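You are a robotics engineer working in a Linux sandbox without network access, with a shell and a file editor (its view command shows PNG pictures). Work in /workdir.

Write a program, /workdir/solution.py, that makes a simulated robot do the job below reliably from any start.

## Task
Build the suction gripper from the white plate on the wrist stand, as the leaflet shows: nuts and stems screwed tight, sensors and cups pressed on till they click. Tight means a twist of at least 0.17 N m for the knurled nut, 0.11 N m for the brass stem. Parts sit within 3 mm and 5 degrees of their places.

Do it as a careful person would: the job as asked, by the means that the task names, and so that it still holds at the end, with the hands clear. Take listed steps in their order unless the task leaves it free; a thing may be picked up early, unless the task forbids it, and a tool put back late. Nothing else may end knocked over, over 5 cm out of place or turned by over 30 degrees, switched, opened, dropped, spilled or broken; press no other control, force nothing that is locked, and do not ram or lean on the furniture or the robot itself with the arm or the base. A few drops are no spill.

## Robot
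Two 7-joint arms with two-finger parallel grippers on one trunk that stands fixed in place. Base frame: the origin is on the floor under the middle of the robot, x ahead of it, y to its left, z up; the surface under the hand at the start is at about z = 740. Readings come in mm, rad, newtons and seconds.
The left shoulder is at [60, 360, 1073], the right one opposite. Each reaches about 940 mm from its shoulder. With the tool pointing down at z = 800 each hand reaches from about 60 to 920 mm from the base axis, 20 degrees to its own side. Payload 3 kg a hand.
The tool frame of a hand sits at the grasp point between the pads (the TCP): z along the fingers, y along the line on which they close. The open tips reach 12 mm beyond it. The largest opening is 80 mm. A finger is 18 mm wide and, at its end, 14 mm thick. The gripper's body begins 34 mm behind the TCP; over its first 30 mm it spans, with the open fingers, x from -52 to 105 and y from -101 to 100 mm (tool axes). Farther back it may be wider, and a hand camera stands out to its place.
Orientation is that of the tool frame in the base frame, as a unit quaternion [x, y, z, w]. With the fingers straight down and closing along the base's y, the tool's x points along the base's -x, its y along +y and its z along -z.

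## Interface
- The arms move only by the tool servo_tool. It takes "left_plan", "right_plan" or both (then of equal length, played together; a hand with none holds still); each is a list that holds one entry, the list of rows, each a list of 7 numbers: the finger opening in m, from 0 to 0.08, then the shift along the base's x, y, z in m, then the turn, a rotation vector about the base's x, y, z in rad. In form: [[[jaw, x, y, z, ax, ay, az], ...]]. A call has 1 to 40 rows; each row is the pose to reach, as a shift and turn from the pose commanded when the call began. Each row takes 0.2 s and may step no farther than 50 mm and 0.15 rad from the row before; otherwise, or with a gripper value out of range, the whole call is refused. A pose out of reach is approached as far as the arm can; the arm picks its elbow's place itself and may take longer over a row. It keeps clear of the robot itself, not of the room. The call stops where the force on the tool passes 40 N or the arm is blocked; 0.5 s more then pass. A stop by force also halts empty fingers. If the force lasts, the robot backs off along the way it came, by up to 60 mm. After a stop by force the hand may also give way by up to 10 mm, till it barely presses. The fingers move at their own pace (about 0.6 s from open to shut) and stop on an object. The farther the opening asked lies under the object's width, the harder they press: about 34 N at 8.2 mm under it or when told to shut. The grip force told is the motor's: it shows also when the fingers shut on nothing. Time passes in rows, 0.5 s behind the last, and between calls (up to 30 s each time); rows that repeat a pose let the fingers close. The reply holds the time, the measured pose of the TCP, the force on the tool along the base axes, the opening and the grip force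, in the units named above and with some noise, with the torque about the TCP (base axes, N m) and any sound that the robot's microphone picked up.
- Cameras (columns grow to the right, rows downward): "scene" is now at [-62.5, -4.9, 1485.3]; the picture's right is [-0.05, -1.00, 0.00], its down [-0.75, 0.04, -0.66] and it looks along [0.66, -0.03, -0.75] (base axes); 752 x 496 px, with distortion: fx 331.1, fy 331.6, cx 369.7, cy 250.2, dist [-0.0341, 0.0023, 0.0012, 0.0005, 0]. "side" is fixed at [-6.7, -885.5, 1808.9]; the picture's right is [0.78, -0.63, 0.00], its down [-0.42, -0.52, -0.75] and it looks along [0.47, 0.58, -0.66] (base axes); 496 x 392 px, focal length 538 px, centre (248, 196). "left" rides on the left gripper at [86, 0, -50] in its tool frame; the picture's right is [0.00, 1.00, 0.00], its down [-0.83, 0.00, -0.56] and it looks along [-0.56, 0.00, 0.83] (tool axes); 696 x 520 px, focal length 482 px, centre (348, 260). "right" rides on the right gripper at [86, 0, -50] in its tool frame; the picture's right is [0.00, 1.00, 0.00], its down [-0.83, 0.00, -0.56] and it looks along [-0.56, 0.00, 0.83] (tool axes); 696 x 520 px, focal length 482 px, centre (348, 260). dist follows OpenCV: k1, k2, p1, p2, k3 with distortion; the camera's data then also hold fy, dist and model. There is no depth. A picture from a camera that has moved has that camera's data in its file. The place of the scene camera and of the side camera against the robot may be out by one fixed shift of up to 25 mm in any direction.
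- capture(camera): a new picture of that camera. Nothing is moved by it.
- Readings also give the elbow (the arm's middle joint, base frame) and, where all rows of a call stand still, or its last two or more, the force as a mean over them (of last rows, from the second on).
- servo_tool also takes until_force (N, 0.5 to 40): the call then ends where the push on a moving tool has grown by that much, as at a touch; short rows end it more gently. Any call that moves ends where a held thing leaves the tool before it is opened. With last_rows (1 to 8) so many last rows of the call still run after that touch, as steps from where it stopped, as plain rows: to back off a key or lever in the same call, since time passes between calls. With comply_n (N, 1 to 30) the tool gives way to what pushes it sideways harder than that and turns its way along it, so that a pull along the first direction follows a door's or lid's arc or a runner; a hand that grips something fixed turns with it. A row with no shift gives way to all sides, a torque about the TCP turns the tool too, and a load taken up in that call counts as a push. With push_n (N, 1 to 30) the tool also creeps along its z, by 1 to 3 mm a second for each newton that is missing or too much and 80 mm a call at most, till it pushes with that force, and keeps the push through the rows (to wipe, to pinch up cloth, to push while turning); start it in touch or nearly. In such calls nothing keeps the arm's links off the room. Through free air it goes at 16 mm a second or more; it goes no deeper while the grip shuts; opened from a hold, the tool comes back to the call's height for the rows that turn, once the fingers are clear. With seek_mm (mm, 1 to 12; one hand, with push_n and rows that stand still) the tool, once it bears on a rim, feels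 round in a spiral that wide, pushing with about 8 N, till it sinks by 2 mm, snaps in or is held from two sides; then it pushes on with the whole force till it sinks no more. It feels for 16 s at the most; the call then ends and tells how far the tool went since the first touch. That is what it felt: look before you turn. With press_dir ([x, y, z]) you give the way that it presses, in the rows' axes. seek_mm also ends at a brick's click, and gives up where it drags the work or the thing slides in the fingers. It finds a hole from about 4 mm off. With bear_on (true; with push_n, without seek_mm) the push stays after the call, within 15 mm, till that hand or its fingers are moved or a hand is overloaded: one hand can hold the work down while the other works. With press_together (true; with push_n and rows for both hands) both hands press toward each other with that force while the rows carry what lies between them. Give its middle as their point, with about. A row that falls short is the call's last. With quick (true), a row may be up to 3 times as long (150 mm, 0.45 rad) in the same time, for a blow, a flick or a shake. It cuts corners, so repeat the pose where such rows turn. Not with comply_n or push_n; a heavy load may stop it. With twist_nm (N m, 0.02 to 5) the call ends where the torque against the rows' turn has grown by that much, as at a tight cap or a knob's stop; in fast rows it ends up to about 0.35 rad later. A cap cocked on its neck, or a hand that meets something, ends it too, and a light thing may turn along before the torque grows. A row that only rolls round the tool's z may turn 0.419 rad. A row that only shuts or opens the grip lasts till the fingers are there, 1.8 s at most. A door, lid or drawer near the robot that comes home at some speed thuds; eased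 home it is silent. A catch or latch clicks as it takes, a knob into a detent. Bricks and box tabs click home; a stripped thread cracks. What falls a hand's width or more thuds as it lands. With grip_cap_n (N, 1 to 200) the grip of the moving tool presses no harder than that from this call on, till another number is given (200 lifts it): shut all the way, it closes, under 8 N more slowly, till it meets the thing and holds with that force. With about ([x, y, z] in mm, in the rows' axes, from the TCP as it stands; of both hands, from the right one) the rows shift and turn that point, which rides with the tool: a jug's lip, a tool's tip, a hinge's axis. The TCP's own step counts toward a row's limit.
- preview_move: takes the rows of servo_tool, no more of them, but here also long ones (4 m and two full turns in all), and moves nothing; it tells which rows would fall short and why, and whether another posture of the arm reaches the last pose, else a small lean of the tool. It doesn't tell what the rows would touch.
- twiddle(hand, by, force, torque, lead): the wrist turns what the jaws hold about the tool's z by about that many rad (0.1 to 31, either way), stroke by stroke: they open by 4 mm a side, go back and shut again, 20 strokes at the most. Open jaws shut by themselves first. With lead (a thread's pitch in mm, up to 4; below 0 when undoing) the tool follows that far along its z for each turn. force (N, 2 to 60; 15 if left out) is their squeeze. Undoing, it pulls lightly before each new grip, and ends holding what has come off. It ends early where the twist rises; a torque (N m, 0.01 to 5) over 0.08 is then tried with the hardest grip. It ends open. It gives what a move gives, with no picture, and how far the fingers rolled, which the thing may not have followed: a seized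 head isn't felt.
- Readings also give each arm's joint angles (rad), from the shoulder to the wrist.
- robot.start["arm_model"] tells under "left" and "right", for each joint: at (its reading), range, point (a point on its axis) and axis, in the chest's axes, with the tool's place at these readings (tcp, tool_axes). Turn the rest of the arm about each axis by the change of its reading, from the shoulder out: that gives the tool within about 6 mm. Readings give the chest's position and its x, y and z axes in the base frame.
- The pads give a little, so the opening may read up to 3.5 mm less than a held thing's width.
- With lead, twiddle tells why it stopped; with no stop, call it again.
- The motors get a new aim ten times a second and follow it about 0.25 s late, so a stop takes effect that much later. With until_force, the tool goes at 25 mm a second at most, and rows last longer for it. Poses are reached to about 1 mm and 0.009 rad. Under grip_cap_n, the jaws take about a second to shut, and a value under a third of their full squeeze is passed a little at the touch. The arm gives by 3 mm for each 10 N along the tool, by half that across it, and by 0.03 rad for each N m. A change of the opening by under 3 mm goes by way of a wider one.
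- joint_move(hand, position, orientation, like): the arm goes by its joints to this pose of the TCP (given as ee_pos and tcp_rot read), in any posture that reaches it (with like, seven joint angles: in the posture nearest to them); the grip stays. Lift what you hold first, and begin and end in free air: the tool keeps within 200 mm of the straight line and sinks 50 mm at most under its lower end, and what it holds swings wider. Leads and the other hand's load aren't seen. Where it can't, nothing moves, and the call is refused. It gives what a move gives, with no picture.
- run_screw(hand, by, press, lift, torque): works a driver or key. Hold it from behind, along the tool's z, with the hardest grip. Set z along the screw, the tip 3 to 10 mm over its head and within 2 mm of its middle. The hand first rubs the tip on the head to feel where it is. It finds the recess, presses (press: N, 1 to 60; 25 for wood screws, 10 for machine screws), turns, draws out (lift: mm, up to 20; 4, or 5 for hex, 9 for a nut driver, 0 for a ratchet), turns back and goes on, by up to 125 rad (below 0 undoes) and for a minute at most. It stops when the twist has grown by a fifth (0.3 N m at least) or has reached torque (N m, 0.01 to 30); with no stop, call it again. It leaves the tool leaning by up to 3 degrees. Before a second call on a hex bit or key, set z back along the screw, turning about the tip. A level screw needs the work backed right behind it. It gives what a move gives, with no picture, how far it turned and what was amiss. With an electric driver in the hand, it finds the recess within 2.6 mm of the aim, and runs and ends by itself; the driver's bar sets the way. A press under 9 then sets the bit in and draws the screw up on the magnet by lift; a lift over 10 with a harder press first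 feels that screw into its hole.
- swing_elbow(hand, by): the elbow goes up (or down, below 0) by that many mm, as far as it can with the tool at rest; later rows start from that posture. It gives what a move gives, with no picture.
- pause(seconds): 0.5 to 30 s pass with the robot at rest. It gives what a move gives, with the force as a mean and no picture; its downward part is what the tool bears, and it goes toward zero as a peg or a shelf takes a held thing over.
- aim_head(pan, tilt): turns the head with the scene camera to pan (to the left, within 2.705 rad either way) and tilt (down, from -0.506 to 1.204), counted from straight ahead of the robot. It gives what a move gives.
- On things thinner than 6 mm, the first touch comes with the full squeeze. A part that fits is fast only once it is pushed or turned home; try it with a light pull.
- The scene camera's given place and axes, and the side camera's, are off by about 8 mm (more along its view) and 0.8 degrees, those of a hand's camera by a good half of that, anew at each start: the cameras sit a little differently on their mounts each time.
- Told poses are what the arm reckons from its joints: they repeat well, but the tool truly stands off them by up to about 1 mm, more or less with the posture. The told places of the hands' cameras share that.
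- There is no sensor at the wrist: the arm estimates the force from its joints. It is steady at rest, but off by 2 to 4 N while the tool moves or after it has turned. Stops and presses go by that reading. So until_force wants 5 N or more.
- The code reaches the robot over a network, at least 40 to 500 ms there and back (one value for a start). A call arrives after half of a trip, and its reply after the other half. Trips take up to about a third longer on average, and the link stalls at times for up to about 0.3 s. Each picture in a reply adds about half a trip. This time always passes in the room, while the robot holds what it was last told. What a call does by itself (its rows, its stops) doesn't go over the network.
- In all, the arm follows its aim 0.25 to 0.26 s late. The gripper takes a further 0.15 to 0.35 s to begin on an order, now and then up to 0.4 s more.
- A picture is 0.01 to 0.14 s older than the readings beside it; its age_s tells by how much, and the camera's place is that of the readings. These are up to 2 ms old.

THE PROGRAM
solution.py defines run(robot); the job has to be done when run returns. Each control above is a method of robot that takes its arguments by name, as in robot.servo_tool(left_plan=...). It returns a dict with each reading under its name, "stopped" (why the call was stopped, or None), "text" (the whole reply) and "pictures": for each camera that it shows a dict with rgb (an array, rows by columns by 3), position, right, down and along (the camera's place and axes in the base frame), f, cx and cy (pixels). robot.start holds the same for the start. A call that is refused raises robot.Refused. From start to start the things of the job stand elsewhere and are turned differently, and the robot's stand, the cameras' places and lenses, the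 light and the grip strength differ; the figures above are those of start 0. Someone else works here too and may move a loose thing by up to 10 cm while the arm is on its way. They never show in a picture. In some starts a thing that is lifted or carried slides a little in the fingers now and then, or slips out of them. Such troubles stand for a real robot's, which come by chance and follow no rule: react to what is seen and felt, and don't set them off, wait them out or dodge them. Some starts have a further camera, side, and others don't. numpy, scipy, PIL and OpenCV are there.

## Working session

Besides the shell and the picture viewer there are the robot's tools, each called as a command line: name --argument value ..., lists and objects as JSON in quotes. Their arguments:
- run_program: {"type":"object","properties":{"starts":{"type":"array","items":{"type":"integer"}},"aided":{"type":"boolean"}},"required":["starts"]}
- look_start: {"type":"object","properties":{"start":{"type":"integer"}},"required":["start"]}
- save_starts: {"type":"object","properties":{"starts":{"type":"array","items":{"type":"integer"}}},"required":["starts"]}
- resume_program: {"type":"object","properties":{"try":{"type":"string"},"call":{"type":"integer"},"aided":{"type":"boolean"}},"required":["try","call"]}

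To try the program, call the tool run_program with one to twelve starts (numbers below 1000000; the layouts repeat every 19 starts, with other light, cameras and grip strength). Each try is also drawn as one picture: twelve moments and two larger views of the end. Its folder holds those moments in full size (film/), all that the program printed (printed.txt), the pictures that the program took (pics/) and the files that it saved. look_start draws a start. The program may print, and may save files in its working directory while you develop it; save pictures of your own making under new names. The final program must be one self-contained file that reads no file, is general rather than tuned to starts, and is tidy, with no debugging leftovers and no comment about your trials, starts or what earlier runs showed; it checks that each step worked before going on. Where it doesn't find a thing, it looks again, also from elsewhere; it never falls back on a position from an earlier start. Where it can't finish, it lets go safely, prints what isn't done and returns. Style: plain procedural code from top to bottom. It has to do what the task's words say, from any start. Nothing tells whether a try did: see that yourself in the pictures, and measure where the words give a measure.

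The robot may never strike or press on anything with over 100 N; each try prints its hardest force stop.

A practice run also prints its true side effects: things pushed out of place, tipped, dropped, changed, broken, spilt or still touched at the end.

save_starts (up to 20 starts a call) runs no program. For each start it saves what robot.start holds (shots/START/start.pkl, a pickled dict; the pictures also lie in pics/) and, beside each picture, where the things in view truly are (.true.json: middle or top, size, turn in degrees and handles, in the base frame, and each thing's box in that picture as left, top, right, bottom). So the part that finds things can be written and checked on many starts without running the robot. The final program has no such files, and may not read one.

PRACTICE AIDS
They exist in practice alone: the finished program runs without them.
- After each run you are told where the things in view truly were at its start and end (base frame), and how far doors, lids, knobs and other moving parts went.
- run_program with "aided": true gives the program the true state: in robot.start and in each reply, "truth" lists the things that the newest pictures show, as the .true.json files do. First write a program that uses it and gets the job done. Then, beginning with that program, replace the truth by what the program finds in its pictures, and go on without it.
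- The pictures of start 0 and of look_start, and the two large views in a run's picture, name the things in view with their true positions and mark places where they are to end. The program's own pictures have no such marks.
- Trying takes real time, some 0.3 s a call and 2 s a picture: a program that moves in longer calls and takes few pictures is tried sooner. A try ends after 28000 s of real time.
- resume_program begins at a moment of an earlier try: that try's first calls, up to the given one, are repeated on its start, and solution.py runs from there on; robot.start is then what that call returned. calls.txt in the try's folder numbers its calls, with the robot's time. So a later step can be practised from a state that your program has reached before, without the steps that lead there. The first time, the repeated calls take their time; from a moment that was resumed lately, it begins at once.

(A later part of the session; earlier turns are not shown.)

```bash
cd /workdir/dev; cat src/5_*.py src/6_*.py
```

```text
# ---------------------------------------------------------------------------------------------------------------------
# Keeping track of the bench
# ---------------------------------------------------------------------------------------------------------------------

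# Places (x, y, yaw) high over the bench from which the left hand surveys it, in two rounds; the right hand mirrors them.
SURVEYS = ([(445, 420, 0), (595, 420, 0), (750, 420, 0), (740, 150, 0), (595, 150, 0), (445, 150, 0)],
           [(450, 560, -0.9), (700, 580, -1.5), (760, 330, -1.8), (680, 60, -1.8), (560, 250, -1.0), (400, 30, -0.3)])


def calibrate(hand, plate):
    """Finds the camera's true seat by looking at the plate's holes with the hand turned three ways."""
    place = plate["p"] + [0, 55 * SIDE[hand], 0]
    views = [look_from(hand, np.append(place + height * UP, [bearing(hand, place) + SIDE[hand] * turn, 0]))
             for turn, height in ((0, 180), (1.5, 150), (0, 115), (-1.65, 150))]
    mount, error = solve_mount(views, plate)
    trace("MOUNT", hand, mount[:3], np.degrees(mount[3:]), error)  # DEV
    if error > 0.9:
        raise Setback(f"the {hand} camera's pictures of the plate do not agree")
    cell["mount"][hand] = mount


def find_things(views, kinds):
    for kind in kinds:
        if not things_of(kind):
            levels = [TABLE + height_of("rest")] + [TABLE] * len(things_of("rest")) if kind == "plate" else [TABLE]
            found = [thing for thing in (find_large(views, kind, level) for level in levels) if thing]
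            cell["things"] += sorted(found, key=lambda thing: -thing["score"])[:1]


def look_under_plate(hand):
    """Low views from the front of this hand's half of the plate, once that is on the stand."""
    places = [placed(plate, [x, 0, 0]) for plate in things_of("plate") for x in (-170, -60, 60, 170)
              if plate["fitted"] and x * plate["R"][1, 0] * SIDE[hand] > 0]
    return [look_from(hand, np.append(place + [-140, 0, 92], [0, 0.35])) for place in places]


def survey():
    """Forgets where the loose things were and finds them anew, from other places too if one is missing."""
    views = []
    for places in SURVEYS:
        for hand in sorted(SIDE, key=lambda name: name != cell["hand"]):
            cell["jaw"][hand] = 80.0
            unwind(hand)
            views += [look_from(hand, np.array([x, y * SIDE[hand], TABLE + 360, yaw * SIDE[hand], -0.21]))
                      for x, y, yaw in places]
            views += look_under_plate(hand) if places is SURVEYS[0] else []
        if not things_of("rest"):
            cell["bench"], cell["things"] = find_bench(views), []
            find_things(views, ("plate", "holder", "stand", "leaflet"))
            if not things_of("plate"):
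                continue
            for hand in sorted(SIDE, key=lambda name: name != cell["hand"]):
                if not cell["mount"][hand].any():
                    calibrate(hand, the("plate"))
            views = [mounted(view, cell["mount"][view["hand"]]) for view in views]
        cell["things"] = [thing for thing in cell["things"] if thing["fitted"]]
        find_things(views, ("plate", "holder", "stand", "leaflet", "spacer"))
        if not things_of("rest"):
            cell["things"].append(make("rest", [*the("plate")["p"][:2], TABLE], the("plate")["R"]))
        elif not loose("plate"):
            the("rest").update(find_large(views, "rest") or {})
        for thing in things_of("stand", "rest"):
            thing["fitted"] = True
        find_small(views)
        for kind, seats in SEATS.items():
            for spare in sorted(things_of(kind), key=lambda thing: -thing["fitted"] or -thing["score"])[len(seats):]:
                trace("EXTRA", brief(spare))  # DEV
                cell["things"] = others(spare)
        trace("SURVEY", *[brief(thing) for thing in cell["things"]])  # DEV
        if not missing():
            return


def gone(views, thing):
    """Whether the views show bare bench where the thing should be."""
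    pieces, shares = coloured(thing["kind"])[0][0], []
    for view in views:
        if ((placed(thing, np.vstack(pieces)) - view["eye"]) @ view["axes"][2]).min() > 30:
            inside = 1 - grown(1 - silhouette(view, thing, pieces), 3 * pixels_per_mm(view, thing["p"]))
            green = view["green"][:int(view["floor"])][inside[:int(view["floor"])] > 0]
            if len(green) > 50 * pixels_per_mm(view, thing["p"]) ** 2:
                shares.append(green.mean())
    return min(shares, default=0) > 0.6


def inspect(hand, thing, grasp):
    """Looks closely at a thing that is about to be picked up and corrects what is known of it."""
    kind = thing["kind"]
    cell["jaw"][hand] = opening_for(kind)
    views = look_closely(hand, grasp)
    cell["things"] = others(thing)
    if kind in SEATS:
        spot = placed(thing, np.vstack(coloured(kind)[0][0]).mean(axis=0))
        found = settled(views, thing, (5, 3, 1.5))
        if found["score"] < 0.55 or tilt_of(found) > 0.5:
            again = explain(views, views[0], project(views[0], spot), [kind])
            found = dict(again, moves=thing["moves"]) if again and again["score"] > found["score"] else found
        found = settled(views, found, (1.5, 1), give=0.3)
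        if found["score"] < 0.7 and span(obstacles(cell["things"]) - middle(found)).min() < 25:
            leaning = settled(views, found, (4, 3, 2, 1.5, 1), give=4, lean=0.3)
            trace("  leaning", brief(leaning), "flat", brief(found))  # DEV
            found = leaning if leaning["score"] > found["score"] + 0.12 else found
    else:
        found = fit(views, thing, features_of(thing), [8, 8, 1, 0.003, 0.003, 0.1], (8, 4, 1.5, 1))[0]
    latest, share = fit(views[-1:], found, features_of(found), [5, 5, 0, 0, 0, 0], (4, 2, 1))
    trace("INSPECT", hand, brief(thing), "->", brief(found), "last view", round(share, 2), latest["p"] - found["p"])  # DEV
    if share < 0.22 or span(latest["p"] - found["p"]) > 2.5 or kind in SEATS and found["score"] < 0.35:
        raise Setback(f"the {kind} is no longer where it was")
    for other in loose(*SHAPES):
        if span(other["p"] - thing["p"]) < 200 and gone(views, other):
            trace("GONE", brief(other))  # DEV
            raise Setback(f"the {other['kind']} next to the {kind} is no longer where it was")
    cell["things"].append(found)
    cell["inspected"] = (hand, found, grasp)


# ---------------------------------------------------------------------------------------------------------------------
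# Picking up and putting down
# ---------------------------------------------------------------------------------------------------------------------

ROOM_NEEDED = (4.5, 8)


def opening_for(kind):
    return WIDTH[kind] + (12.0 if kind in SEATS else 22.0)


def seat_of(kind, offset=0.0):
    """The part as it is to sit, at this offset along the plate."""
    base = ([thing for thing in things_of("plate") if thing["fitted"] and kind in SEATS] + [the("stand")])[0]
    axes = turned(heading(base))
    return make(kind, [*(base["p"] + offset * axes[:, 0])[:2], TABLE + HOME[kind]], axes)


def built_before(kind):
    """What may be on the stand by the time that a part of this kind is fetched."""
    last = max(index for index, step in enumerate(STEPS) if step[0] == kind)
    return [seat_of(*step) for step in STEPS[:last]]


def grasps_of(thing, onward, fine=False):
    """Poses that hold the thing, with their costs. Onward ones take it straight to its seat, or upright if it lies."""
    kind = thing["kind"]
    floor = placed(thing, SKIN[kind])[:, 2].min() - (height_of("rest") if kind == "plate" else 0)
    if abs(thing["R"][2, 2]) > 0.9:
        turns, spot = np.arange(-36, 37, 1 if kind in SEATS else 12) * np.pi / 12, placed(thing, UP * GRIP_HEIGHT[kind])
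        spot[2] = max(spot[2], middle(thing)[2])
    else:
        turns, spot = np.arange(-3, 4, 2 if onward else 1) * np.pi, placed(thing, UP * LYING_GRIP[kind])
    if onward or kind == "plate":
        pitches = [0] if tilt_of(thing) < 0.5 else [0.44]
    else:
        pitches = np.arange(-8, 5, 1 if fine else 2) * 0.11
    shifts = [(0, 0, 0)]
    if kind in HOLES:
        shifts = [(0, y, 0) for y in (0, -4, 4, -8, 8)]
    elif fine:
        shifts = [(x, y, z) for x in (0, -4, 4) for y in (0, -3, 3) for z in (0, -3)]
    for turn, pitch in ((turn, pitch) for turn in turns for pitch in pitches):
        tool = tool_at([*spot, heading(thing) + turn, pitch])
        lack = max(lowest(pitch, max(floor, TABLE)) - spot[2], 0)
        off_flats = abs(wrapped(turn, np.pi / 3)) > 0.1 and kind == "stem"
        for shift in shifts:
            yield (np.append(placed(tool, shift - UP * lack / np.cos(pitch)), [heading(thing) + turn, pitch]),
                   14 * abs(pitch) + 9 * off_flats + 2 * span(shift))


def ways_to_hold(things, hands, onward, more=(), least=2.5, fine=False):
    """(hand, thing, grasp) for the grasps that have room and are in reach, the best first."""
    ways = []
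    for thing in things:
        points = obstacles(others(thing) + list(more), thing["p"])
        for grasp, cost in grasps_of(thing, onward, fine):
            able = [hand for hand in hands if strain(hand, grasp) < np.inf]
            gap = clearance(grasp, opening_for(thing["kind"]), points) if able else 0
            for hand in able if gap > least else []:
                effort = strain(hand, grasp) + abs(grasp[3] - bearing(hand, grasp)) + 3 * (hand != cell["hand"])
                ways.append((cost + effort + 100 / min(gap, 16) - 8 * just_inspected(hand, thing, grasp),
                             (hand, thing, grasp)))
    return [way for _, way in sorted(ways, key=lambda pair: pair[0])]


def just_inspected(hand, thing, grasp):
    last_hand, last_thing, last_grasp = cell["inspected"]
    return hand == last_hand and thing is last_thing and span((grasp - last_grasp)[3:]) < 0.6


def held_by(tool, thing):
    """The thing in the tool frame once the fingers have pushed it into their middle."""
    load = seen_from(tool, thing)
    return dict(load, p=load["p"] * [1, 0, 1])


def pose_for(load, place, yaw, pitch):
    """The pose that sets the load down with its middle over the place and its lowest point on it."""
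    hanging = carried_by(tool_at([0, 0, 0, yaw, pitch]), load)
    corner = placed(hanging, np.vstack(SHAPES[load["kind"]]))[:, 2].min()
    return np.append(place - [*middle(hanging)[:2], corner], [yaw, pitch])


def tipping_pitch(load):
    """The pitch that stands the load up; a nut on edge or a cup on its lip is only leaned over till it topples."""
    pitch = np.arctan2(-load["R"][0, 2], -load["R"][2, 2])
    return -0.7 if load["kind"] == "nut" or abs(pitch) > 1.3 else pitch


def free_places(things, room):
    """Places on the bench with this much room, each with a merit for more room and for keeping off the edge."""
    taken = 1 - cell["bench"]
    for thing in things:
        taken |= footprint(thing, SHAPES[thing["kind"]])
        if thing["kind"] in HOLES and thing["p"][2] < TABLE + 30:
            taken |= footprint(thing, [slab(10, 110, 0)])
    places = np.array([[x, y, TABLE] for x in range(400, 760, 18) for y in range(-540, 541, 18)])
    rooms, edges = (sample(cv2.distanceTransform(free, cv2.DIST_L2, 5) * CHART_STEP, on_chart(places))
                    for free in (1 - taken, cell["bench"]))
    return list(zip(places[rooms > room], (np.minimum(rooms, 65) / 4 + np.minimum(edges, 150) / 12)[rooms > room]))


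def ledges(things):
    """Free places on the holder and on the plate, with their merits; beside them a hand that lies over has room."""
    spots = {"holder": [(-68, 0), (68, 0)] + [(x, y) for x in (-28, 28) for y in (-40, 40)],
             "plate": [(side * x, y) for side in (-1, 1) for x in (58, 105, 145, 180) for y in (-17, 17)]}
    places = [(placed(thing, [x, y, height_of(thing["kind"])]), 0 if thing["fitted"] else 15)
              for thing in things for x, y in spots.get(thing["kind"], [])]
    return [(place, merit) for place, merit in places
            if all(span(place - thing["p"]) > 40 for thing in things if thing["kind"] in SEATS)]


def ways_to_put(hand, load, start, pitch, takers, things):
    """Poses that put the load down where one of the takers can pick it up onward, the best first."""
    kind, tipping = load["kind"], abs(pitch - start[4]) > 0.5
    future, yaws = things + built_before(kind), start[3] + np.arange(-9, 10) * np.pi / 6
    if kind == "plate":
        places = [(placed(the("rest"), [0, y, height_of("rest")]), -0.75 * abs(y)) for y in range(-27, 28, 3)]
        yaws = [start[3] + wrapped(heading(the("rest")) - start[3], np.pi)]
    else:
        places = free_places(future, span(SKIN[kind][:, :2]).max() + 27) + (ledges(things) if pitch < -0.9 else [])
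    options = []
    for place, merit in places:
        ease = [strain(taker, np.append(place + 20 * UP, [bearing(taker, place), 0])) for taker in takers]
        for yaw in yaws if min(ease) < np.inf else []:
            pose = np.append(place + 25 * UP, [yaw, pitch])
            effort = strain(hand, pose) + abs(yaw - start[3]) + 2 * tipping * abs(winding(hand, pose))
            if effort < np.inf:
                options.append((effort + np.minimum(ease, 30).sum() + span(place - start[:3]) / 60 - merit, place, yaw))
    now, later = obstacles(things), obstacles(things if tipping else future)
    needed = ROOM_NEEDED[0] if kind == "plate" or tipping else ROOM_NEEDED[1] + 2
    for _, place, yaw in sorted(options, key=lambda option: option[0]):
        pose = pose_for(load, place, yaw, pitch)
        pose[2] = np.clip(lowest(pitch), pose[2], pose[2] + (1 if tipping and pitch < -0.9 else 10))
        if clearance(pose, opening_for(kind), now) > needed - 1 \
                and any(min(strain(taker, grasp) for taker in takers) < np.inf
                        and clearance(grasp, opening_for(kind), later) > needed + 0.3
                        for grasp, _ in grasps_of(carried_by(tool_at(pose), load), True)):
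            yield pose


def path_over(start, goal, things, load=None):
    """The corners from a pose in free air to just over the goal and down to it."""
    return route(start, raised(goal, 40) if load else backed(goal, 60), 60, things, load) + [goal]


def pick_up(hand, thing, grasp):
    kind = thing["kind"]
    cell["inspected"] = (None, None, None)
    if span((pose_of(hand) - grasp)[3:]) > 0.05:
        travel(hand, backed(grasp, 55))
    move(hand, backed(grasp, 36))
    move(hand, grasp, until_force=12)
    if span(tool_of(hand)["p"] - grasp[:3]) > 2.5:
        raise Setback(f"the fingers did not get round the {kind}")
    load = held_by(tool_of(hand), thing)
    set_jaw(hand, 0, grip_cap_n=200)
    trace("GRASP", hand, brief(thing), grasp, "load", load["p"], "opening", reading(hand, "opening"))  # DEV
    if not WIDTH[kind] - 7 < reading(hand, "opening") < WIDTH[kind] + 3:
        raise Setback(f"the fingers did not close on the {kind}")
    cell["things"], cell["load"] = others(thing), load
    move(hand, *([raised(grasp, 3)] if grasp[4] else []), backed(grasp, 55), pace=25)


def check_load(hand):
    """Measures how the load sits in the fingers; returns whether it is still about as it was picked up."""
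    load, tool = cell["load"], tool_of(hand)
    kind = load["kind"]
    view = look(hand)
    view["floor"] = len(view["light"]) - 2
    features = [([piece], "rgb") for piece in HOLES.get(kind, [])] + [(SHAPES[kind], "rgb")]
    slack = [0.05, 1, 3, 0.002, 0.004, 0] if kind in HOLES else [0.3, 1, 3, 0.002, 0.004, 0.1 if kind == "stem" else 0.01]
    held, share = fit([view], carried_by(tool, load), features, slack, (5, 3, 1.5, 0.8), turned(heading(tool)))
    cell["load"] = seen_from(tool, held)
    trace("LOAD", kind, load["p"], "->", cell["load"]["p"], "share", round(share, 2))  # DEV
    return span((cell["load"]["p"] - load["p"]) * [1, 1, 0.4]) < 2.5 and share > 0.35


def let_go(hand, opening, distance=55):
    """Opens the fingers and draws them back; what is left of a push makes that way shorter."""
    cell["load"] = None
    set_jaw(hand, np.clip(reading(hand, "opening") + 8 * (cell["jaw"][hand] == 0), opening, 80))
    move(hand, backed(pose_of(hand), distance), pace=30, until_force=30)


def release(hand):
    """Lets go of the load where it rests and keeps its new place."""
    thing = carried_by(tool_of(hand), cell["load"])
    if tilt_of(thing) < 0.5:
        levels = supports(thing["p"]) + [TABLE + height_of("rest")] * (thing["kind"] == "plate")
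        level = min(levels, key=lambda z: abs(z - thing["p"][2]))
        thing.update(p=np.append(thing["p"][:2], level), R=turned(heading(thing)))
    trace("PUT", hand, brief(thing), pose_of(hand))  # DEV
    cell["things"].append(dict(thing, moves=thing["moves"] + 1))
    let_go(hand, opening_for(thing["kind"]))


def put_down(hand, pose):
    travel(hand, raised(pose, 30))
    check_load(hand)
    move(hand, raised(pose, 12))
    move(hand, raised(pose, -1), pace=3, until_force=7)
    release(hand)


def set_down(hand):
    """Puts the load on a free place nearby or, failing that, on what is under it."""
    start, load = pose_of(hand), cell["load"]
    for pose in unlike(ways_to_put(hand, load, start, start[4], [hand], cell["things"]), 10):
        if can_reach(hand, *path_over(start, pose, cell["things"], load)):
            return put_down(hand, pose)
    move(hand, raised(start, lowest(start[4]) - start[2]), until_force=7)
    let_go(hand, opening_for(load["kind"]))


def plan_shift(things, takers):
    """A way to move one of the things to where a taker can go on with it: (hand, thing, grasp, pose to put it)."""
    lying = [thing for thing in things if tilt_of(thing) > 0.5]
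    for tipping, fine in ((True, False), (False, False), (False, True)):
        ways = ways_to_hold(lying if tipping else things, SIDE, tipping, least=2 if fine else 4, fine=fine)
        for hand, thing, grasp in ways[:30 if fine else 10]:
            work_with(hand)
            there = path_over(pose_of(hand), grasp, cell["things"])
            if not can_reach(hand, *there):
                continue
            load, clear = held_by(tool_at(grasp), thing), backed(grasp, 55)
            puts = ways_to_put(hand, load, grasp, tipping_pitch(load) if tipping else grasp[4], takers, others(thing))
            useful = (pose for pose in puts if tipping or thing["kind"] == "plate" or span(pose - grasp) > 40)
            for pose in unlike(useful, 12):
                if can_reach(hand, *there[:-1], *path_over(clear, pose, others(thing), load)):
                    return hand, thing, grasp, pose
    return None


def unlike(poses, count):
    """The first few poses that differ clearly from those before them."""
    tried = []
    for pose in poses:
        if all(span((pose - other) / [120, 120, 120, 0.4, 0.4]) > 1 for other in tried):
            yield pose
            tried.append(pose)
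            if len(tried) == count:
                return


def pinches(thing):
    """(merit, grasp, opening) for the low, slanting grasps that catch at least the near edge of a part."""
    body, points = placed(thing, SKIN[thing["kind"]]), obstacles(others(thing), thing["p"])
    yaws = heading(the("stand")) + np.arange(48) * np.pi / 24
    for yaw, pitch, margin in product(yaws, np.linspace(-0.6, -1.23, 10), (8, 20)):
        level = body @ turned(yaw)
        centre, opening = (level.min(axis=0) + level.max(axis=0)) / 2, np.ptp(level[:, 1]) + margin
        height = lowest(pitch, max(body[:, 2].min(), TABLE))
        nearing = (np.array([*(turned(yaw) @ (centre + [short, 0, 0]))[:2], height, yaw, pitch])
                   for short in range(30, -1, -2) if opening < 80)
        for grasp in list(takewhile(lambda pose: clearance(pose, opening, points) > 1, nearing))[-1:]:
            local = (body - grasp[:3]) @ tool_at(grasp)["R"]
            caught = np.mean((abs(local[:, 0]) < 9) & (local[:, 2] < 12))
            if caught > 0.02:
                yield 150 * min(caught, 0.3) + margin / 4, grasp, opening


def holds_along(plate):
    """(merit, grasp, opening) for the grasps across the plate, anywhere along it."""
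    points, opening = obstacles(others(plate)), opening_for("plate") - 8
    for offset, turn in product(range(-180, 181, 10), (0, np.pi)):
        grasp = np.append(placed(plate, [offset, 0, GRIP_HEIGHT["plate"]]), [heading(plate) + turn, 0])
        grasp[2] = max(grasp[2], lowest(0))
        if clearance(grasp, opening, points) > 2.5:
            yield -abs(offset) / 5, grasp, opening


def draw_out(thing):
    """Draws a thing that no proper grasp reaches into the open; returns whether there was a way."""
    is_plate, ways = thing["kind"] == "plate", []
    for (merit, grasp, opening), hand in product(holds_along(thing) if is_plate else pinches(thing), SIDE):
        grasp = grasp + [0, 0, 0, wrapped(winding(hand, grasp)) - winding(hand, grasp), 0]
        if strain(hand, grasp) < np.inf:
            ways.append((strain(hand, grasp) - merit + 3 * (hand != cell["hand"]), hand, grasp, opening))
    for _, hand, grasp, opening in sorted(ways, key=lambda way: way[0])[:40]:
        work_with(hand)
        if can_reach(hand, *path_over(pose_of(hand), grasp, cell["things"])):
            trace("DRAW OUT", hand, brief(thing), grasp, opening, _)  # DEV
            cell["jaw"][hand] = opening
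            travel(hand, backed(grasp, 60))
            move(hand, grasp, pace=10, until_force=12)
            set_jaw(hand, 0, grip_cap_n=200 if is_plate else 7)
            cell["things"], cell["load"] = others(thing), held_by(tool_of(hand), thing)
            if is_plate:
                across = turned(heading(thing))[:, 1]
                away = 20 * across * np.sign(across @ (thing["p"] - the("stand")["p"]))
                move(hand, grasp + [*away[:2], 1, 0, 0], pace=4, until_force=15)
                release(hand)
            else:
                move(hand, backed(grasp, 100), pace=12)
                set_down(hand)
            return True
    return False


def shift(things, takers):
    """One move toward getting one of the things free, upright and to a taker; returns whether there was one."""
    near = [other for other in loose(*SEATS) if other["moves"] < 2
            and 0 < min(span(other["p"] - thing["p"]) for thing in things) < 130]
    things = [thing for thing in things if thing["moves"] < 6]
    plan = plan_shift(things, takers) or plan_shift(near, SIDE)
    trace("PLAN", plan and (plan[0], brief(plan[1]), plan[2], plan[3]))  # DEV
    if not plan:
        return any(draw_out(thing) for thing in things if not upright(thing) or not ways_to_hold([thing], SIDE, True))
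    if just_inspected(*plan[:3]):
        pick_up(*plan[:3])
        put_down(plan[0], plan[3])
    else:
        inspect(*plan[:3])
    return True


def make_room():
    """Stands up what lies, and moves the parts that could no longer be picked up once the plate is on."""
    for _ in range(60):
        awkward = [thing for thing in loose("plate", *SEATS) if not upright(thing)
                   or thing["kind"] in SEATS and thing["p"][2] > TABLE + 5
                   or not ways_to_hold([thing], SIDE, True, built_before(thing["kind"]), ROOM_NEEDED[thing["kind"] in SEATS])]
        trace("AWKWARD", *[brief(thing) for thing in awkward])  # DEV
        if not awkward or not shift(awkward, SIDE):
            return


def fetch(hand, kind):
    """Ends with a part of this kind upright in this hand."""
    for _ in range(14):
        if not loose(kind):
            raise Setback(f"no loose {kind} is to be seen")
        ways = ways_to_hold(filter(upright, loose(kind)), [hand], True)
        if ways:
            work_with(hand)
        way = next((way for way in ways[:12] if can_reach(hand, *path_over(pose_of(hand), way[2], cell["things"]))), None)
        if way and just_inspected(*way):
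            return pick_up(*way)
        if way:
            inspect(*way)
        elif not shift(loose(kind), [hand]):
            break
    raise Setback(f"no {kind} can be picked up")
```

```bash
cd /workdir/dev; cat src/7_*.py; cat devhooks.py; cat x_drops.py
```

```text
# ---------------------------------------------------------------------------------------------------------------------
# Fitting the parts
# ---------------------------------------------------------------------------------------------------------------------

def choose_hand(seat):
    """The hand for a seat, and its pose with the part home."""
    kind, options = seat["kind"], []
    points = obstacles(cell["things"], seat["p"])
    for hand in SIDE:
        detour = 0 if ways_to_hold(filter(upright, loose(kind)), [hand], True) else 8
        for quarter in range(-6, 7, 1 if kind in SEATS else 2):
            pose = np.append(placed(seat, UP * GRIP_HEIGHT[kind]), [heading(seat) + quarter * np.pi / 2, 0])
            gap = clearance(pose, opening_for(kind), points[points[:, 2] > pose[2] - 13] if kind in SEATS else points[:0])
            if gap > 3 or kind == "nut":
                options.append((2 * strain(hand, pose) + abs(winding(hand, pose)) + detour + 2 * (hand != cell["hand"])
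                                + (0 if kind == "nut" else 100 / min(gap, 12)), hand, pose))
    for cost, hand, pose in sorted(options, key=lambda option: option[0]):
        if cost < np.inf:
            work_with(hand)
            if can_reach(hand, *path_over(pose_of(hand), pose, cell["things"])):
                return hand, pose
    raise Setback(f"no hand reaches the place of the {kind}")


def look_at_seat(hand, pose, kind):
    cell["jaw"][hand] = opening_for(kind)
    return look_closely(hand, pose, above=0 if kind in SEATS else 40)


def measure_seat(views, kind, offset):
    """The part as it is to sit, by what the views show of the stand, the plate or the stem that takes it."""
    if kind == "cup":
        stem = part_on(seat_of("stem", offset), views)
        if not stem:
            raise Setback("the stem for the cup is not to be seen")
        stem = dict(stem, p=np.append(stem["p"][:2], TABLE + HOME["stem"]), R=turned(heading(stem)))
        stem, share = fit(views, stem, features_of(stem), [2, 2, 0.2, 0, 0, 0.1], (1.5, 1))
        seat = make(kind, placed(stem, (HOME[kind] - HOME["stem"]) * UP), seat_of(kind)["R"])
    elif kind in SEATS:
        plate, fitted = the("plate"), [thing for thing in things_of(*SEATS) if thing["fitted"]]
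        holes = [rim for rim in HOLES["plate"]
                 if all(span(placed(plate, rim.mean(axis=0)) - thing["p"]) > 20 for thing in fitted)]
        plate = fit(views, plate, coloured("plate") + [(holes, "dark")], [2, 2, 0.5, 0, 0, 0.01], (4, 2, 1))[0]
        seat = make(kind, placed(plate, [offset, 0, HOME[kind] - HOME["plate"]]), plate["R"])
        trace("  plate", brief(seat))  # DEV
        seat, share = fit(views, seat, SEAT_MARKS[kind], [1, 1, 0.2, 0, 0, 0], (2, 1, 0.7))
    else:
        stand, share = fit(views, the("stand"), features_of(the("stand")), [3, 3, 0, 0, 0, 0.002], (4, 2, 1))
        seat = make(kind, placed(stand, UP * HOME[kind]), stand["R"])
    if share < 0.2:
        raise Setback(f"the place of the {kind} is not to be seen")
    trace("SEAT", brief(seat), round(share, 2))  # DEV
    return seat


def part_on(seat, views):
    """The part that the views show on this seat, or None."""
    kind, found = seat["kind"], []
    for lift in np.arange(0, MEETS[kind] + 1, 3.5):
        for yaw in (0, 0.35, 0.7) if kind == "stem" else (0,):
            guess = dict(make(kind, seat["p"] + lift * UP, turned(heading(seat) + yaw)), fitted=True)
            lean = 0.02 if kind in SEATS else 0.005
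            part, share = fit(views, guess, features_of(guess), [2, 2, 2, lean, lean, 0.2], (3, 1.5, 1))
            found.append(dict(part, score=share if kind in HOLES else (2 * likeness(views, part) + share) / 3))
    part = max(found, key=lambda thing: thing["score"])
    trace("ON SEAT", brief(part), "off", part["p"] - seat["p"])  # DEV
    return part if part["score"] > 0.42 else None


def height_over(hand, seat):
    return carried_by(tool_of(hand), cell["load"])["p"][2] - seat["p"][2]


def squared(pose, seat):
    return np.append(pose[:3], [pose[3] + wrapped(heading(seat) - pose[3], np.pi / 2), 0])


def bring_over(hand, pose, seat):
    """Brings the load from the front to just over its seat."""
    kind = seat["kind"]
    pose = squared(pose, seat)
    if kind in SEATS:
        in_front = np.array([pose[0] - 150, pose[1], pose_of(hand)[2], *pose[3:]])
        move(hand, *route(pose_of(hand), in_front, WIDTH[kind], cell["things"], cell["load"])[:2])
    travel(hand, raised(pose, MEETS[kind] + 22), pace=20)
    if not check_load(hand):
        raise Setback(f"the {kind} has slid in the fingers")
    pose[:3] += seat["p"] - carried_by(tool_at(pose), cell["load"])["p"]
    move(hand, raised(pose, MEETS[kind] + 4), pace=15)


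def insert(hand, seat):
    """Lowers the load till it has entered its seat, feeling for the way in if need be."""
    kind = seat["kind"]
    move(hand, raised(pose_of(hand), -1.5 - height_over(hand, seat)), pace=4 if kind in HOLES else 2.5, until_force=8)
    trace("TOUCH", kind, carried_by(tool_of(hand), cell["load"])["p"] - seat["p"])  # DEV
    for search in ({}, {"seek_mm": 4}):
        if height_over(hand, seat) > ENTERED[kind]:
            send(hand, np.zeros((6, 6)), push_n=8, **search)
            trace("PUSHED", kind, search, carried_by(tool_of(hand), cell["load"])["p"] - seat["p"])  # DEV
    if height_over(hand, seat) > ENTERED[kind]:
        note_part(None)
        raise Setback(f"the {kind} does not go in")
    note_part(dict(carried_by(tool_of(hand), cell["load"]), fitted=True))


def note_part(part):
    """Keeps the part that is on the present seat, or None."""
    cell["things"] = others(cell["part"]) + ([part] if part else [])
    cell["part"] = part


def press_home(hand, seat):
    """Presses the load down, harder each time, till it clicks; if nothing was heard, it has to stand a light pull."""
    for force in (12, 17, 23, 30):
        if not clicked():
            move(hand, raised(pose_of(hand), -MEETS[seat["kind"]] - force / 2), pace=1.2, until_force=force)
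            trace("PRESS", force, carried_by(tool_of(hand), cell["load"])["p"] - seat["p"], cell["heard"])  # DEV
    if not clicked():
        move(hand, raised(pose_of(hand), 6), pace=1.2, until_force=6)
        if not cell["reply"]["stopped"] or height_over(hand, seat) > 2:
            raise Setback(f"the {seat['kind']} did not click")


def clicked():
    return "snap" in cell["heard"] or "click" in cell["heard"]


def room_to_roll(hand):
    """How far the hand can turn clockwise and back, with a margin."""
    return np.abs(cell["reply"][f"{hand} joints allow a turn about the tool's z of"]) - 0.2


def spin(hand, angle):
    """Turns what the fingers hold clockwise; returns how far the hand went."""
    room = room_to_roll(hand)[0]
    roll(hand, min(angle, room), twist_nm=1.5)
    return room - room_to_roll(hand)[0]


def wrench(hand, kind):
    """Turns the part with a hard grip till it stands still and its edges prise the fingers apart.

    Returns the twist that it bore then, which is what the reading drops by on letting go; None if it kept turning.
    """
    set_jaw(hand, 0, grip_cap_n=32)
    openings = [reading(hand, "opening")]
    while len(openings) < 10 and openings[-1] < min(openings) + 0.6:
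        spin(hand, 0.15)
        openings.append(reading(hand, "opening"))
    twist = reading(hand, "ft_torque")[2]
    set_jaw(hand, WIDTH[kind] + 9)
    trace("WRENCH", kind, np.array(openings), round(twist - reading(hand, "ft_torque")[2], 2))  # DEV
    return twist - reading(hand, "ft_torque")[2] if openings[-1] >= min(openings) + 0.6 else None


def screw_tight(hand, seat):
    """Runs the load down its thread with a light grip, stroke by stroke, and then tightens it."""
    kind = seat["kind"]
    turns = spin(hand, 3.5) / (2 * np.pi)
    let_go(hand, WIDTH[kind] + 9, 4)
    for _ in range(int(TURNS[kind]) + 8):
        roll(hand, -room_to_roll(hand)[1])
        height = GRIP_HEIGHT[kind] + 1 + max(TURNS[kind] - turns, 0)
        move(hand, np.append(seat["p"] + height * UP, [pose_of(hand)[3], 0]))
        while turns > TURNS[kind] and room_to_roll(hand)[0] > 1.4:
            twist = wrench(hand, kind)
            if twist is None:
                break
            if twist > TIGHT[kind] + 0.06:
                return
        set_jaw(hand, 0, grip_cap_n=8)
        turns += spin(hand, 7) / (2 * np.pi)
        set_jaw(hand, WIDTH[kind] + 9)
    raise Setback(f"the {kind} does not get tight")


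def fit_part(kind, offset):
    """Puts one part in its place, makes it fast and checks how it sits; one that is there already is gripped anew."""
    make_room()
    if cell["part"]:
        hand, pose, seat = cell["seat"]
        cell["jaw"][hand] = opening_for(kind)
        grasp = np.append(placed(cell["part"], UP * GRIP_HEIGHT[kind]), pose[3:])
        grasp[2] = max(grasp[2], pose[2])
        travel(hand, raised(grasp, 50))
        move(hand, grasp, until_force=12)
        cell["load"] = held_by(tool_of(hand), cell["part"])
        set_jaw(hand, 0, grip_cap_n=8 if kind in TIGHT else 200)
    else:
        hand, pose = choose_hand(seat_of(kind, offset))
        seat = measure_seat(look_at_seat(hand, pose, kind), kind, offset)
        fetch(hand, kind)
        cell["seat"], cell["heard"] = (hand, pose, seat), ""
        bring_over(hand, pose, seat)
    insert(hand, seat)
    if kind in TIGHT:
        screw_tight(hand, seat)
    elif kind in SEATS:
        press_home(hand, seat)
    else:
        move(hand, squared(pose_of(hand), seat))
    let_go(hand, opening_for(kind))
    part = part_on(seat, look_at_seat(hand, pose, kind))
    if not part or span((part["p"] - seat["p"])[:2]) > 3 or part["p"][2] > seat["p"][2] + 2.8 \
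            or tilt_of(part) > np.radians(5):
        raise Setback(f"the {kind} does not sit right")
    note_part(dict(part, p=np.append(part["p"][:2], TABLE + HOME[kind]), R=turned(heading(part))))
    cell["part"] = cell["seat"] = None


def clear_hand():
    """After a setback: sets down what the hand carries, or lets go of what sits on the stand, and draws back."""
    hand = cell["hand"]
    if cell["load"] and not cell["part"]:
        move(hand, backed(pose_of(hand), 50), pace=15, until_force=25)
        set_down(hand)
    elif pose_of(hand)[2] < HIGH_UP:
        let_go(hand, cell["jaw"][hand])


def recover():
    """Frees the hand and looks whether the part that it was fitting has stayed on its seat."""
    clear_hand()
    if cell["seat"]:
        hand, pose, seat = cell["seat"]
        note_part(part_on(seat, look_at_seat(hand, pose, seat["kind"])))
        cell["seat"] = cell["part"] and cell["seat"]


def run(robot):
    start = robot.start
    cell.update(robot=robot, reply=start, arms=start["arm_model"], things=[], tint={}, heard="", hand="left",
                load=None, seat=None, part=None, inspected=(None, None, None), mount={hand: np.zeros(6) for hand in SIDE},
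                offsets={hand: [] for hand in SIDE}, jaw={hand: 80.0 for hand in SIDE})
    cell["aim"] = {hand: tool_of(hand) for hand in SIDE}
    steps, setbacks = STEPS, 0
    steps = dev_start(steps)  # DEV
    while steps and setbacks < 14:
        try:
            if setbacks:
                recover()
            if setbacks or not cell["things"]:
                survey()
            dev_step(steps)  # DEV
            fit_part(*steps[0])
            steps, setbacks = steps[1:], 0
        except (Setback, robot.Refused) as setback:
            print(f"Setback with the {steps[0][0]}: {setback}")
            dev_setback(setback)  # DEV
            setbacks += 1
    try:
        if steps:
            clear_hand()
        park(cell["hand"])
    except (Setback, robot.Refused) as setback:
        print(f"The hand could not be drawn clear: {setback}")
    if steps:
        print("Not done:", ", ".join(f"{kind} at {offset} mm" for kind, offset in steps))
    else:
        print("The suction gripper is built.")


# DEV hooks
import sys, pickle, time, traceback, base64, zlib
np.set_printoptions(precision=2, suppress=True, linewidth=300)
DEV = {"n": 0, "calls": 0, "setbacks": 0, "max_setbacks": MAX_SETBACKS}
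def trace(*a):
    line = " ".join(str(v) for v in (f"[{DEV['calls']} {cell.get('reply', {}).get('time', 0):.0f}s p{DEV['n']}]",) + a)
    with open("trace.txt", "a") as f: f.write(line + "\n")
def brief(t):
    return f"{t['kind']}({t['p'][0]:.1f},{t['p'][1]:.1f},{t['p'][2]:.1f} y{np.degrees(heading(t)):.1f} t{np.degrees(tilt_of(t)):.0f} s{t.get('score', 0):.2f})"
def extra():
    return [l.replace("the force on the tool changed by as much as was asked", "touch").split("; the commanded")[0][:200] for l in cell["reply"]["text"].split("\n") if not l.startswith(("left_", "right_", "left joints", "right joints", "chest", "head", "time", "stops so far"))] or ""
class Spy:
    def __init__(self, robot): self.r = robot; self.start = robot.start; self.Refused = robot.Refused
    def __getattr__(self, name):
        def call(**kw):
            DEV["calls"] += 1
            reply = getattr(self.r, name)(**kw)
            if name == "capture":
                DEV["n"] += 1
                DEV["truth"] = reply.get("truth")
            return reply
        return call
_make_view = make_view
def make_view(hand, picture):
    if "robot" in cell:
        ok, jpg = cv2.imencode(".png", picture["rgb"][..., ::-1])
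        pickle.dump({"hand": hand, "picture": dict(picture, rgb=None), "png": jpg, "truth": DEV.get("truth"), "tool": tool_of(hand),
                     "cell": {k: cell[k] for k in ("things", "mount", "tint", "load", "part")}}, open(f"v{DEV['n']:03d}.pkl", "wb"))
    return _make_view(hand, picture)
def dev_start(steps):
    cell["robot"] = Spy(cell["robot"])
    if STATE:
        state = pickle.loads(zlib.decompress(base64.b64decode(STATE)))
        steps = state.pop("steps"); DEV.update(state.pop("dev")); cell.update(state)
    return steps
def dev_step(steps):
    trace("STEP", steps[0], "cpu", round(time.process_time()))
    state = {k: v for k, v in cell.items() if k not in ("robot", "reply")}
    pickle.dump(dict(state, steps=steps, dev={"calls": DEV["calls"], "n": DEV["n"]}), open(f"state{DEV['calls']}.pkl", "wb"))
def dev_setback(setback):
    trace("SETBACK", setback, "@", ">".join(f.name for f in traceback.extract_tb(setback.__traceback__)))
    DEV["setbacks"] += 1
    if DEV["setbacks"] > DEV["max_setbacks"]: raise RuntimeError("dev stop")
_run = run
def run(robot):
    if STATE: robot.start["arm_model"] = None
    try: _run(robot)
    except RuntimeError as e:
        if str(e) != "dev stop": raise
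    print("time", cell["reply"]["time"], "calls", DEV["calls"], "pictures", DEV["n"], "setbacks", DEV["setbacks"])
# practice drops: the jaws are opened for a moment during a carry
DROPS = {}
_send = send
def send(hand, rows, **options):
    load = cell["load"]
    if load and not options and len(rows) >= 4 and DEV.get("drops", 0) < 9 and RNG.random() < DROPS.get(load["kind"], 0) * min(len(rows), 12) / 8:
        DEV["drops"] = DEV.get("drops", 0) + 1
        DROPS[load["kind"]] *= 0.7
        k = int(RNG.integers(0, len(rows) - 1)); rows = list(rows[:k + 4])
        plan = as_plan(hand, rows)
        for row in plan[f"{hand}_plan"][0][k:]: row[0] = min(float(reading(hand, "opening")) + 12, 80) / 1000
        cell["reply"] = cell["robot"].servo_tool(**plan)
        cell["aim"][hand] = tool_of(hand)
        trace("PRACTICE DROP", load["kind"], k, len(rows), tool_of(hand)["p"], ">".join(f.name for f in traceback.extract_stack()[-5:-1]))
        return _send(hand, np.zeros((1, 6)))
    return _send(hand, rows, **options)
_dev_start = dev_start
def dev_start(steps):
    global RNG
    RNG = np.random.default_rng(int(cell["robot"].start["pictures"]["scene"]["rgb"].sum()) if cell["robot"].start.get("pictures") else 1)
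    steps = _dev_start(steps)
    for t in cell["things"]: t.setdefault("moves", 0)
    return steps
_dev_setback = dev_setback
def dev_setback(setback):
    DEV["last"] = DEV.get("last", []) + [str(setback)]
    _dev_setback(setback)
    if "slipped" not in str(setback) and DEV["last"][-3:] == [str(setback)] * 3: raise RuntimeError("dev stop")
DROPS.update(spacer=.17, plate=.25, nut=.1, stem=.05, sensor=.12, cup=.08)
```

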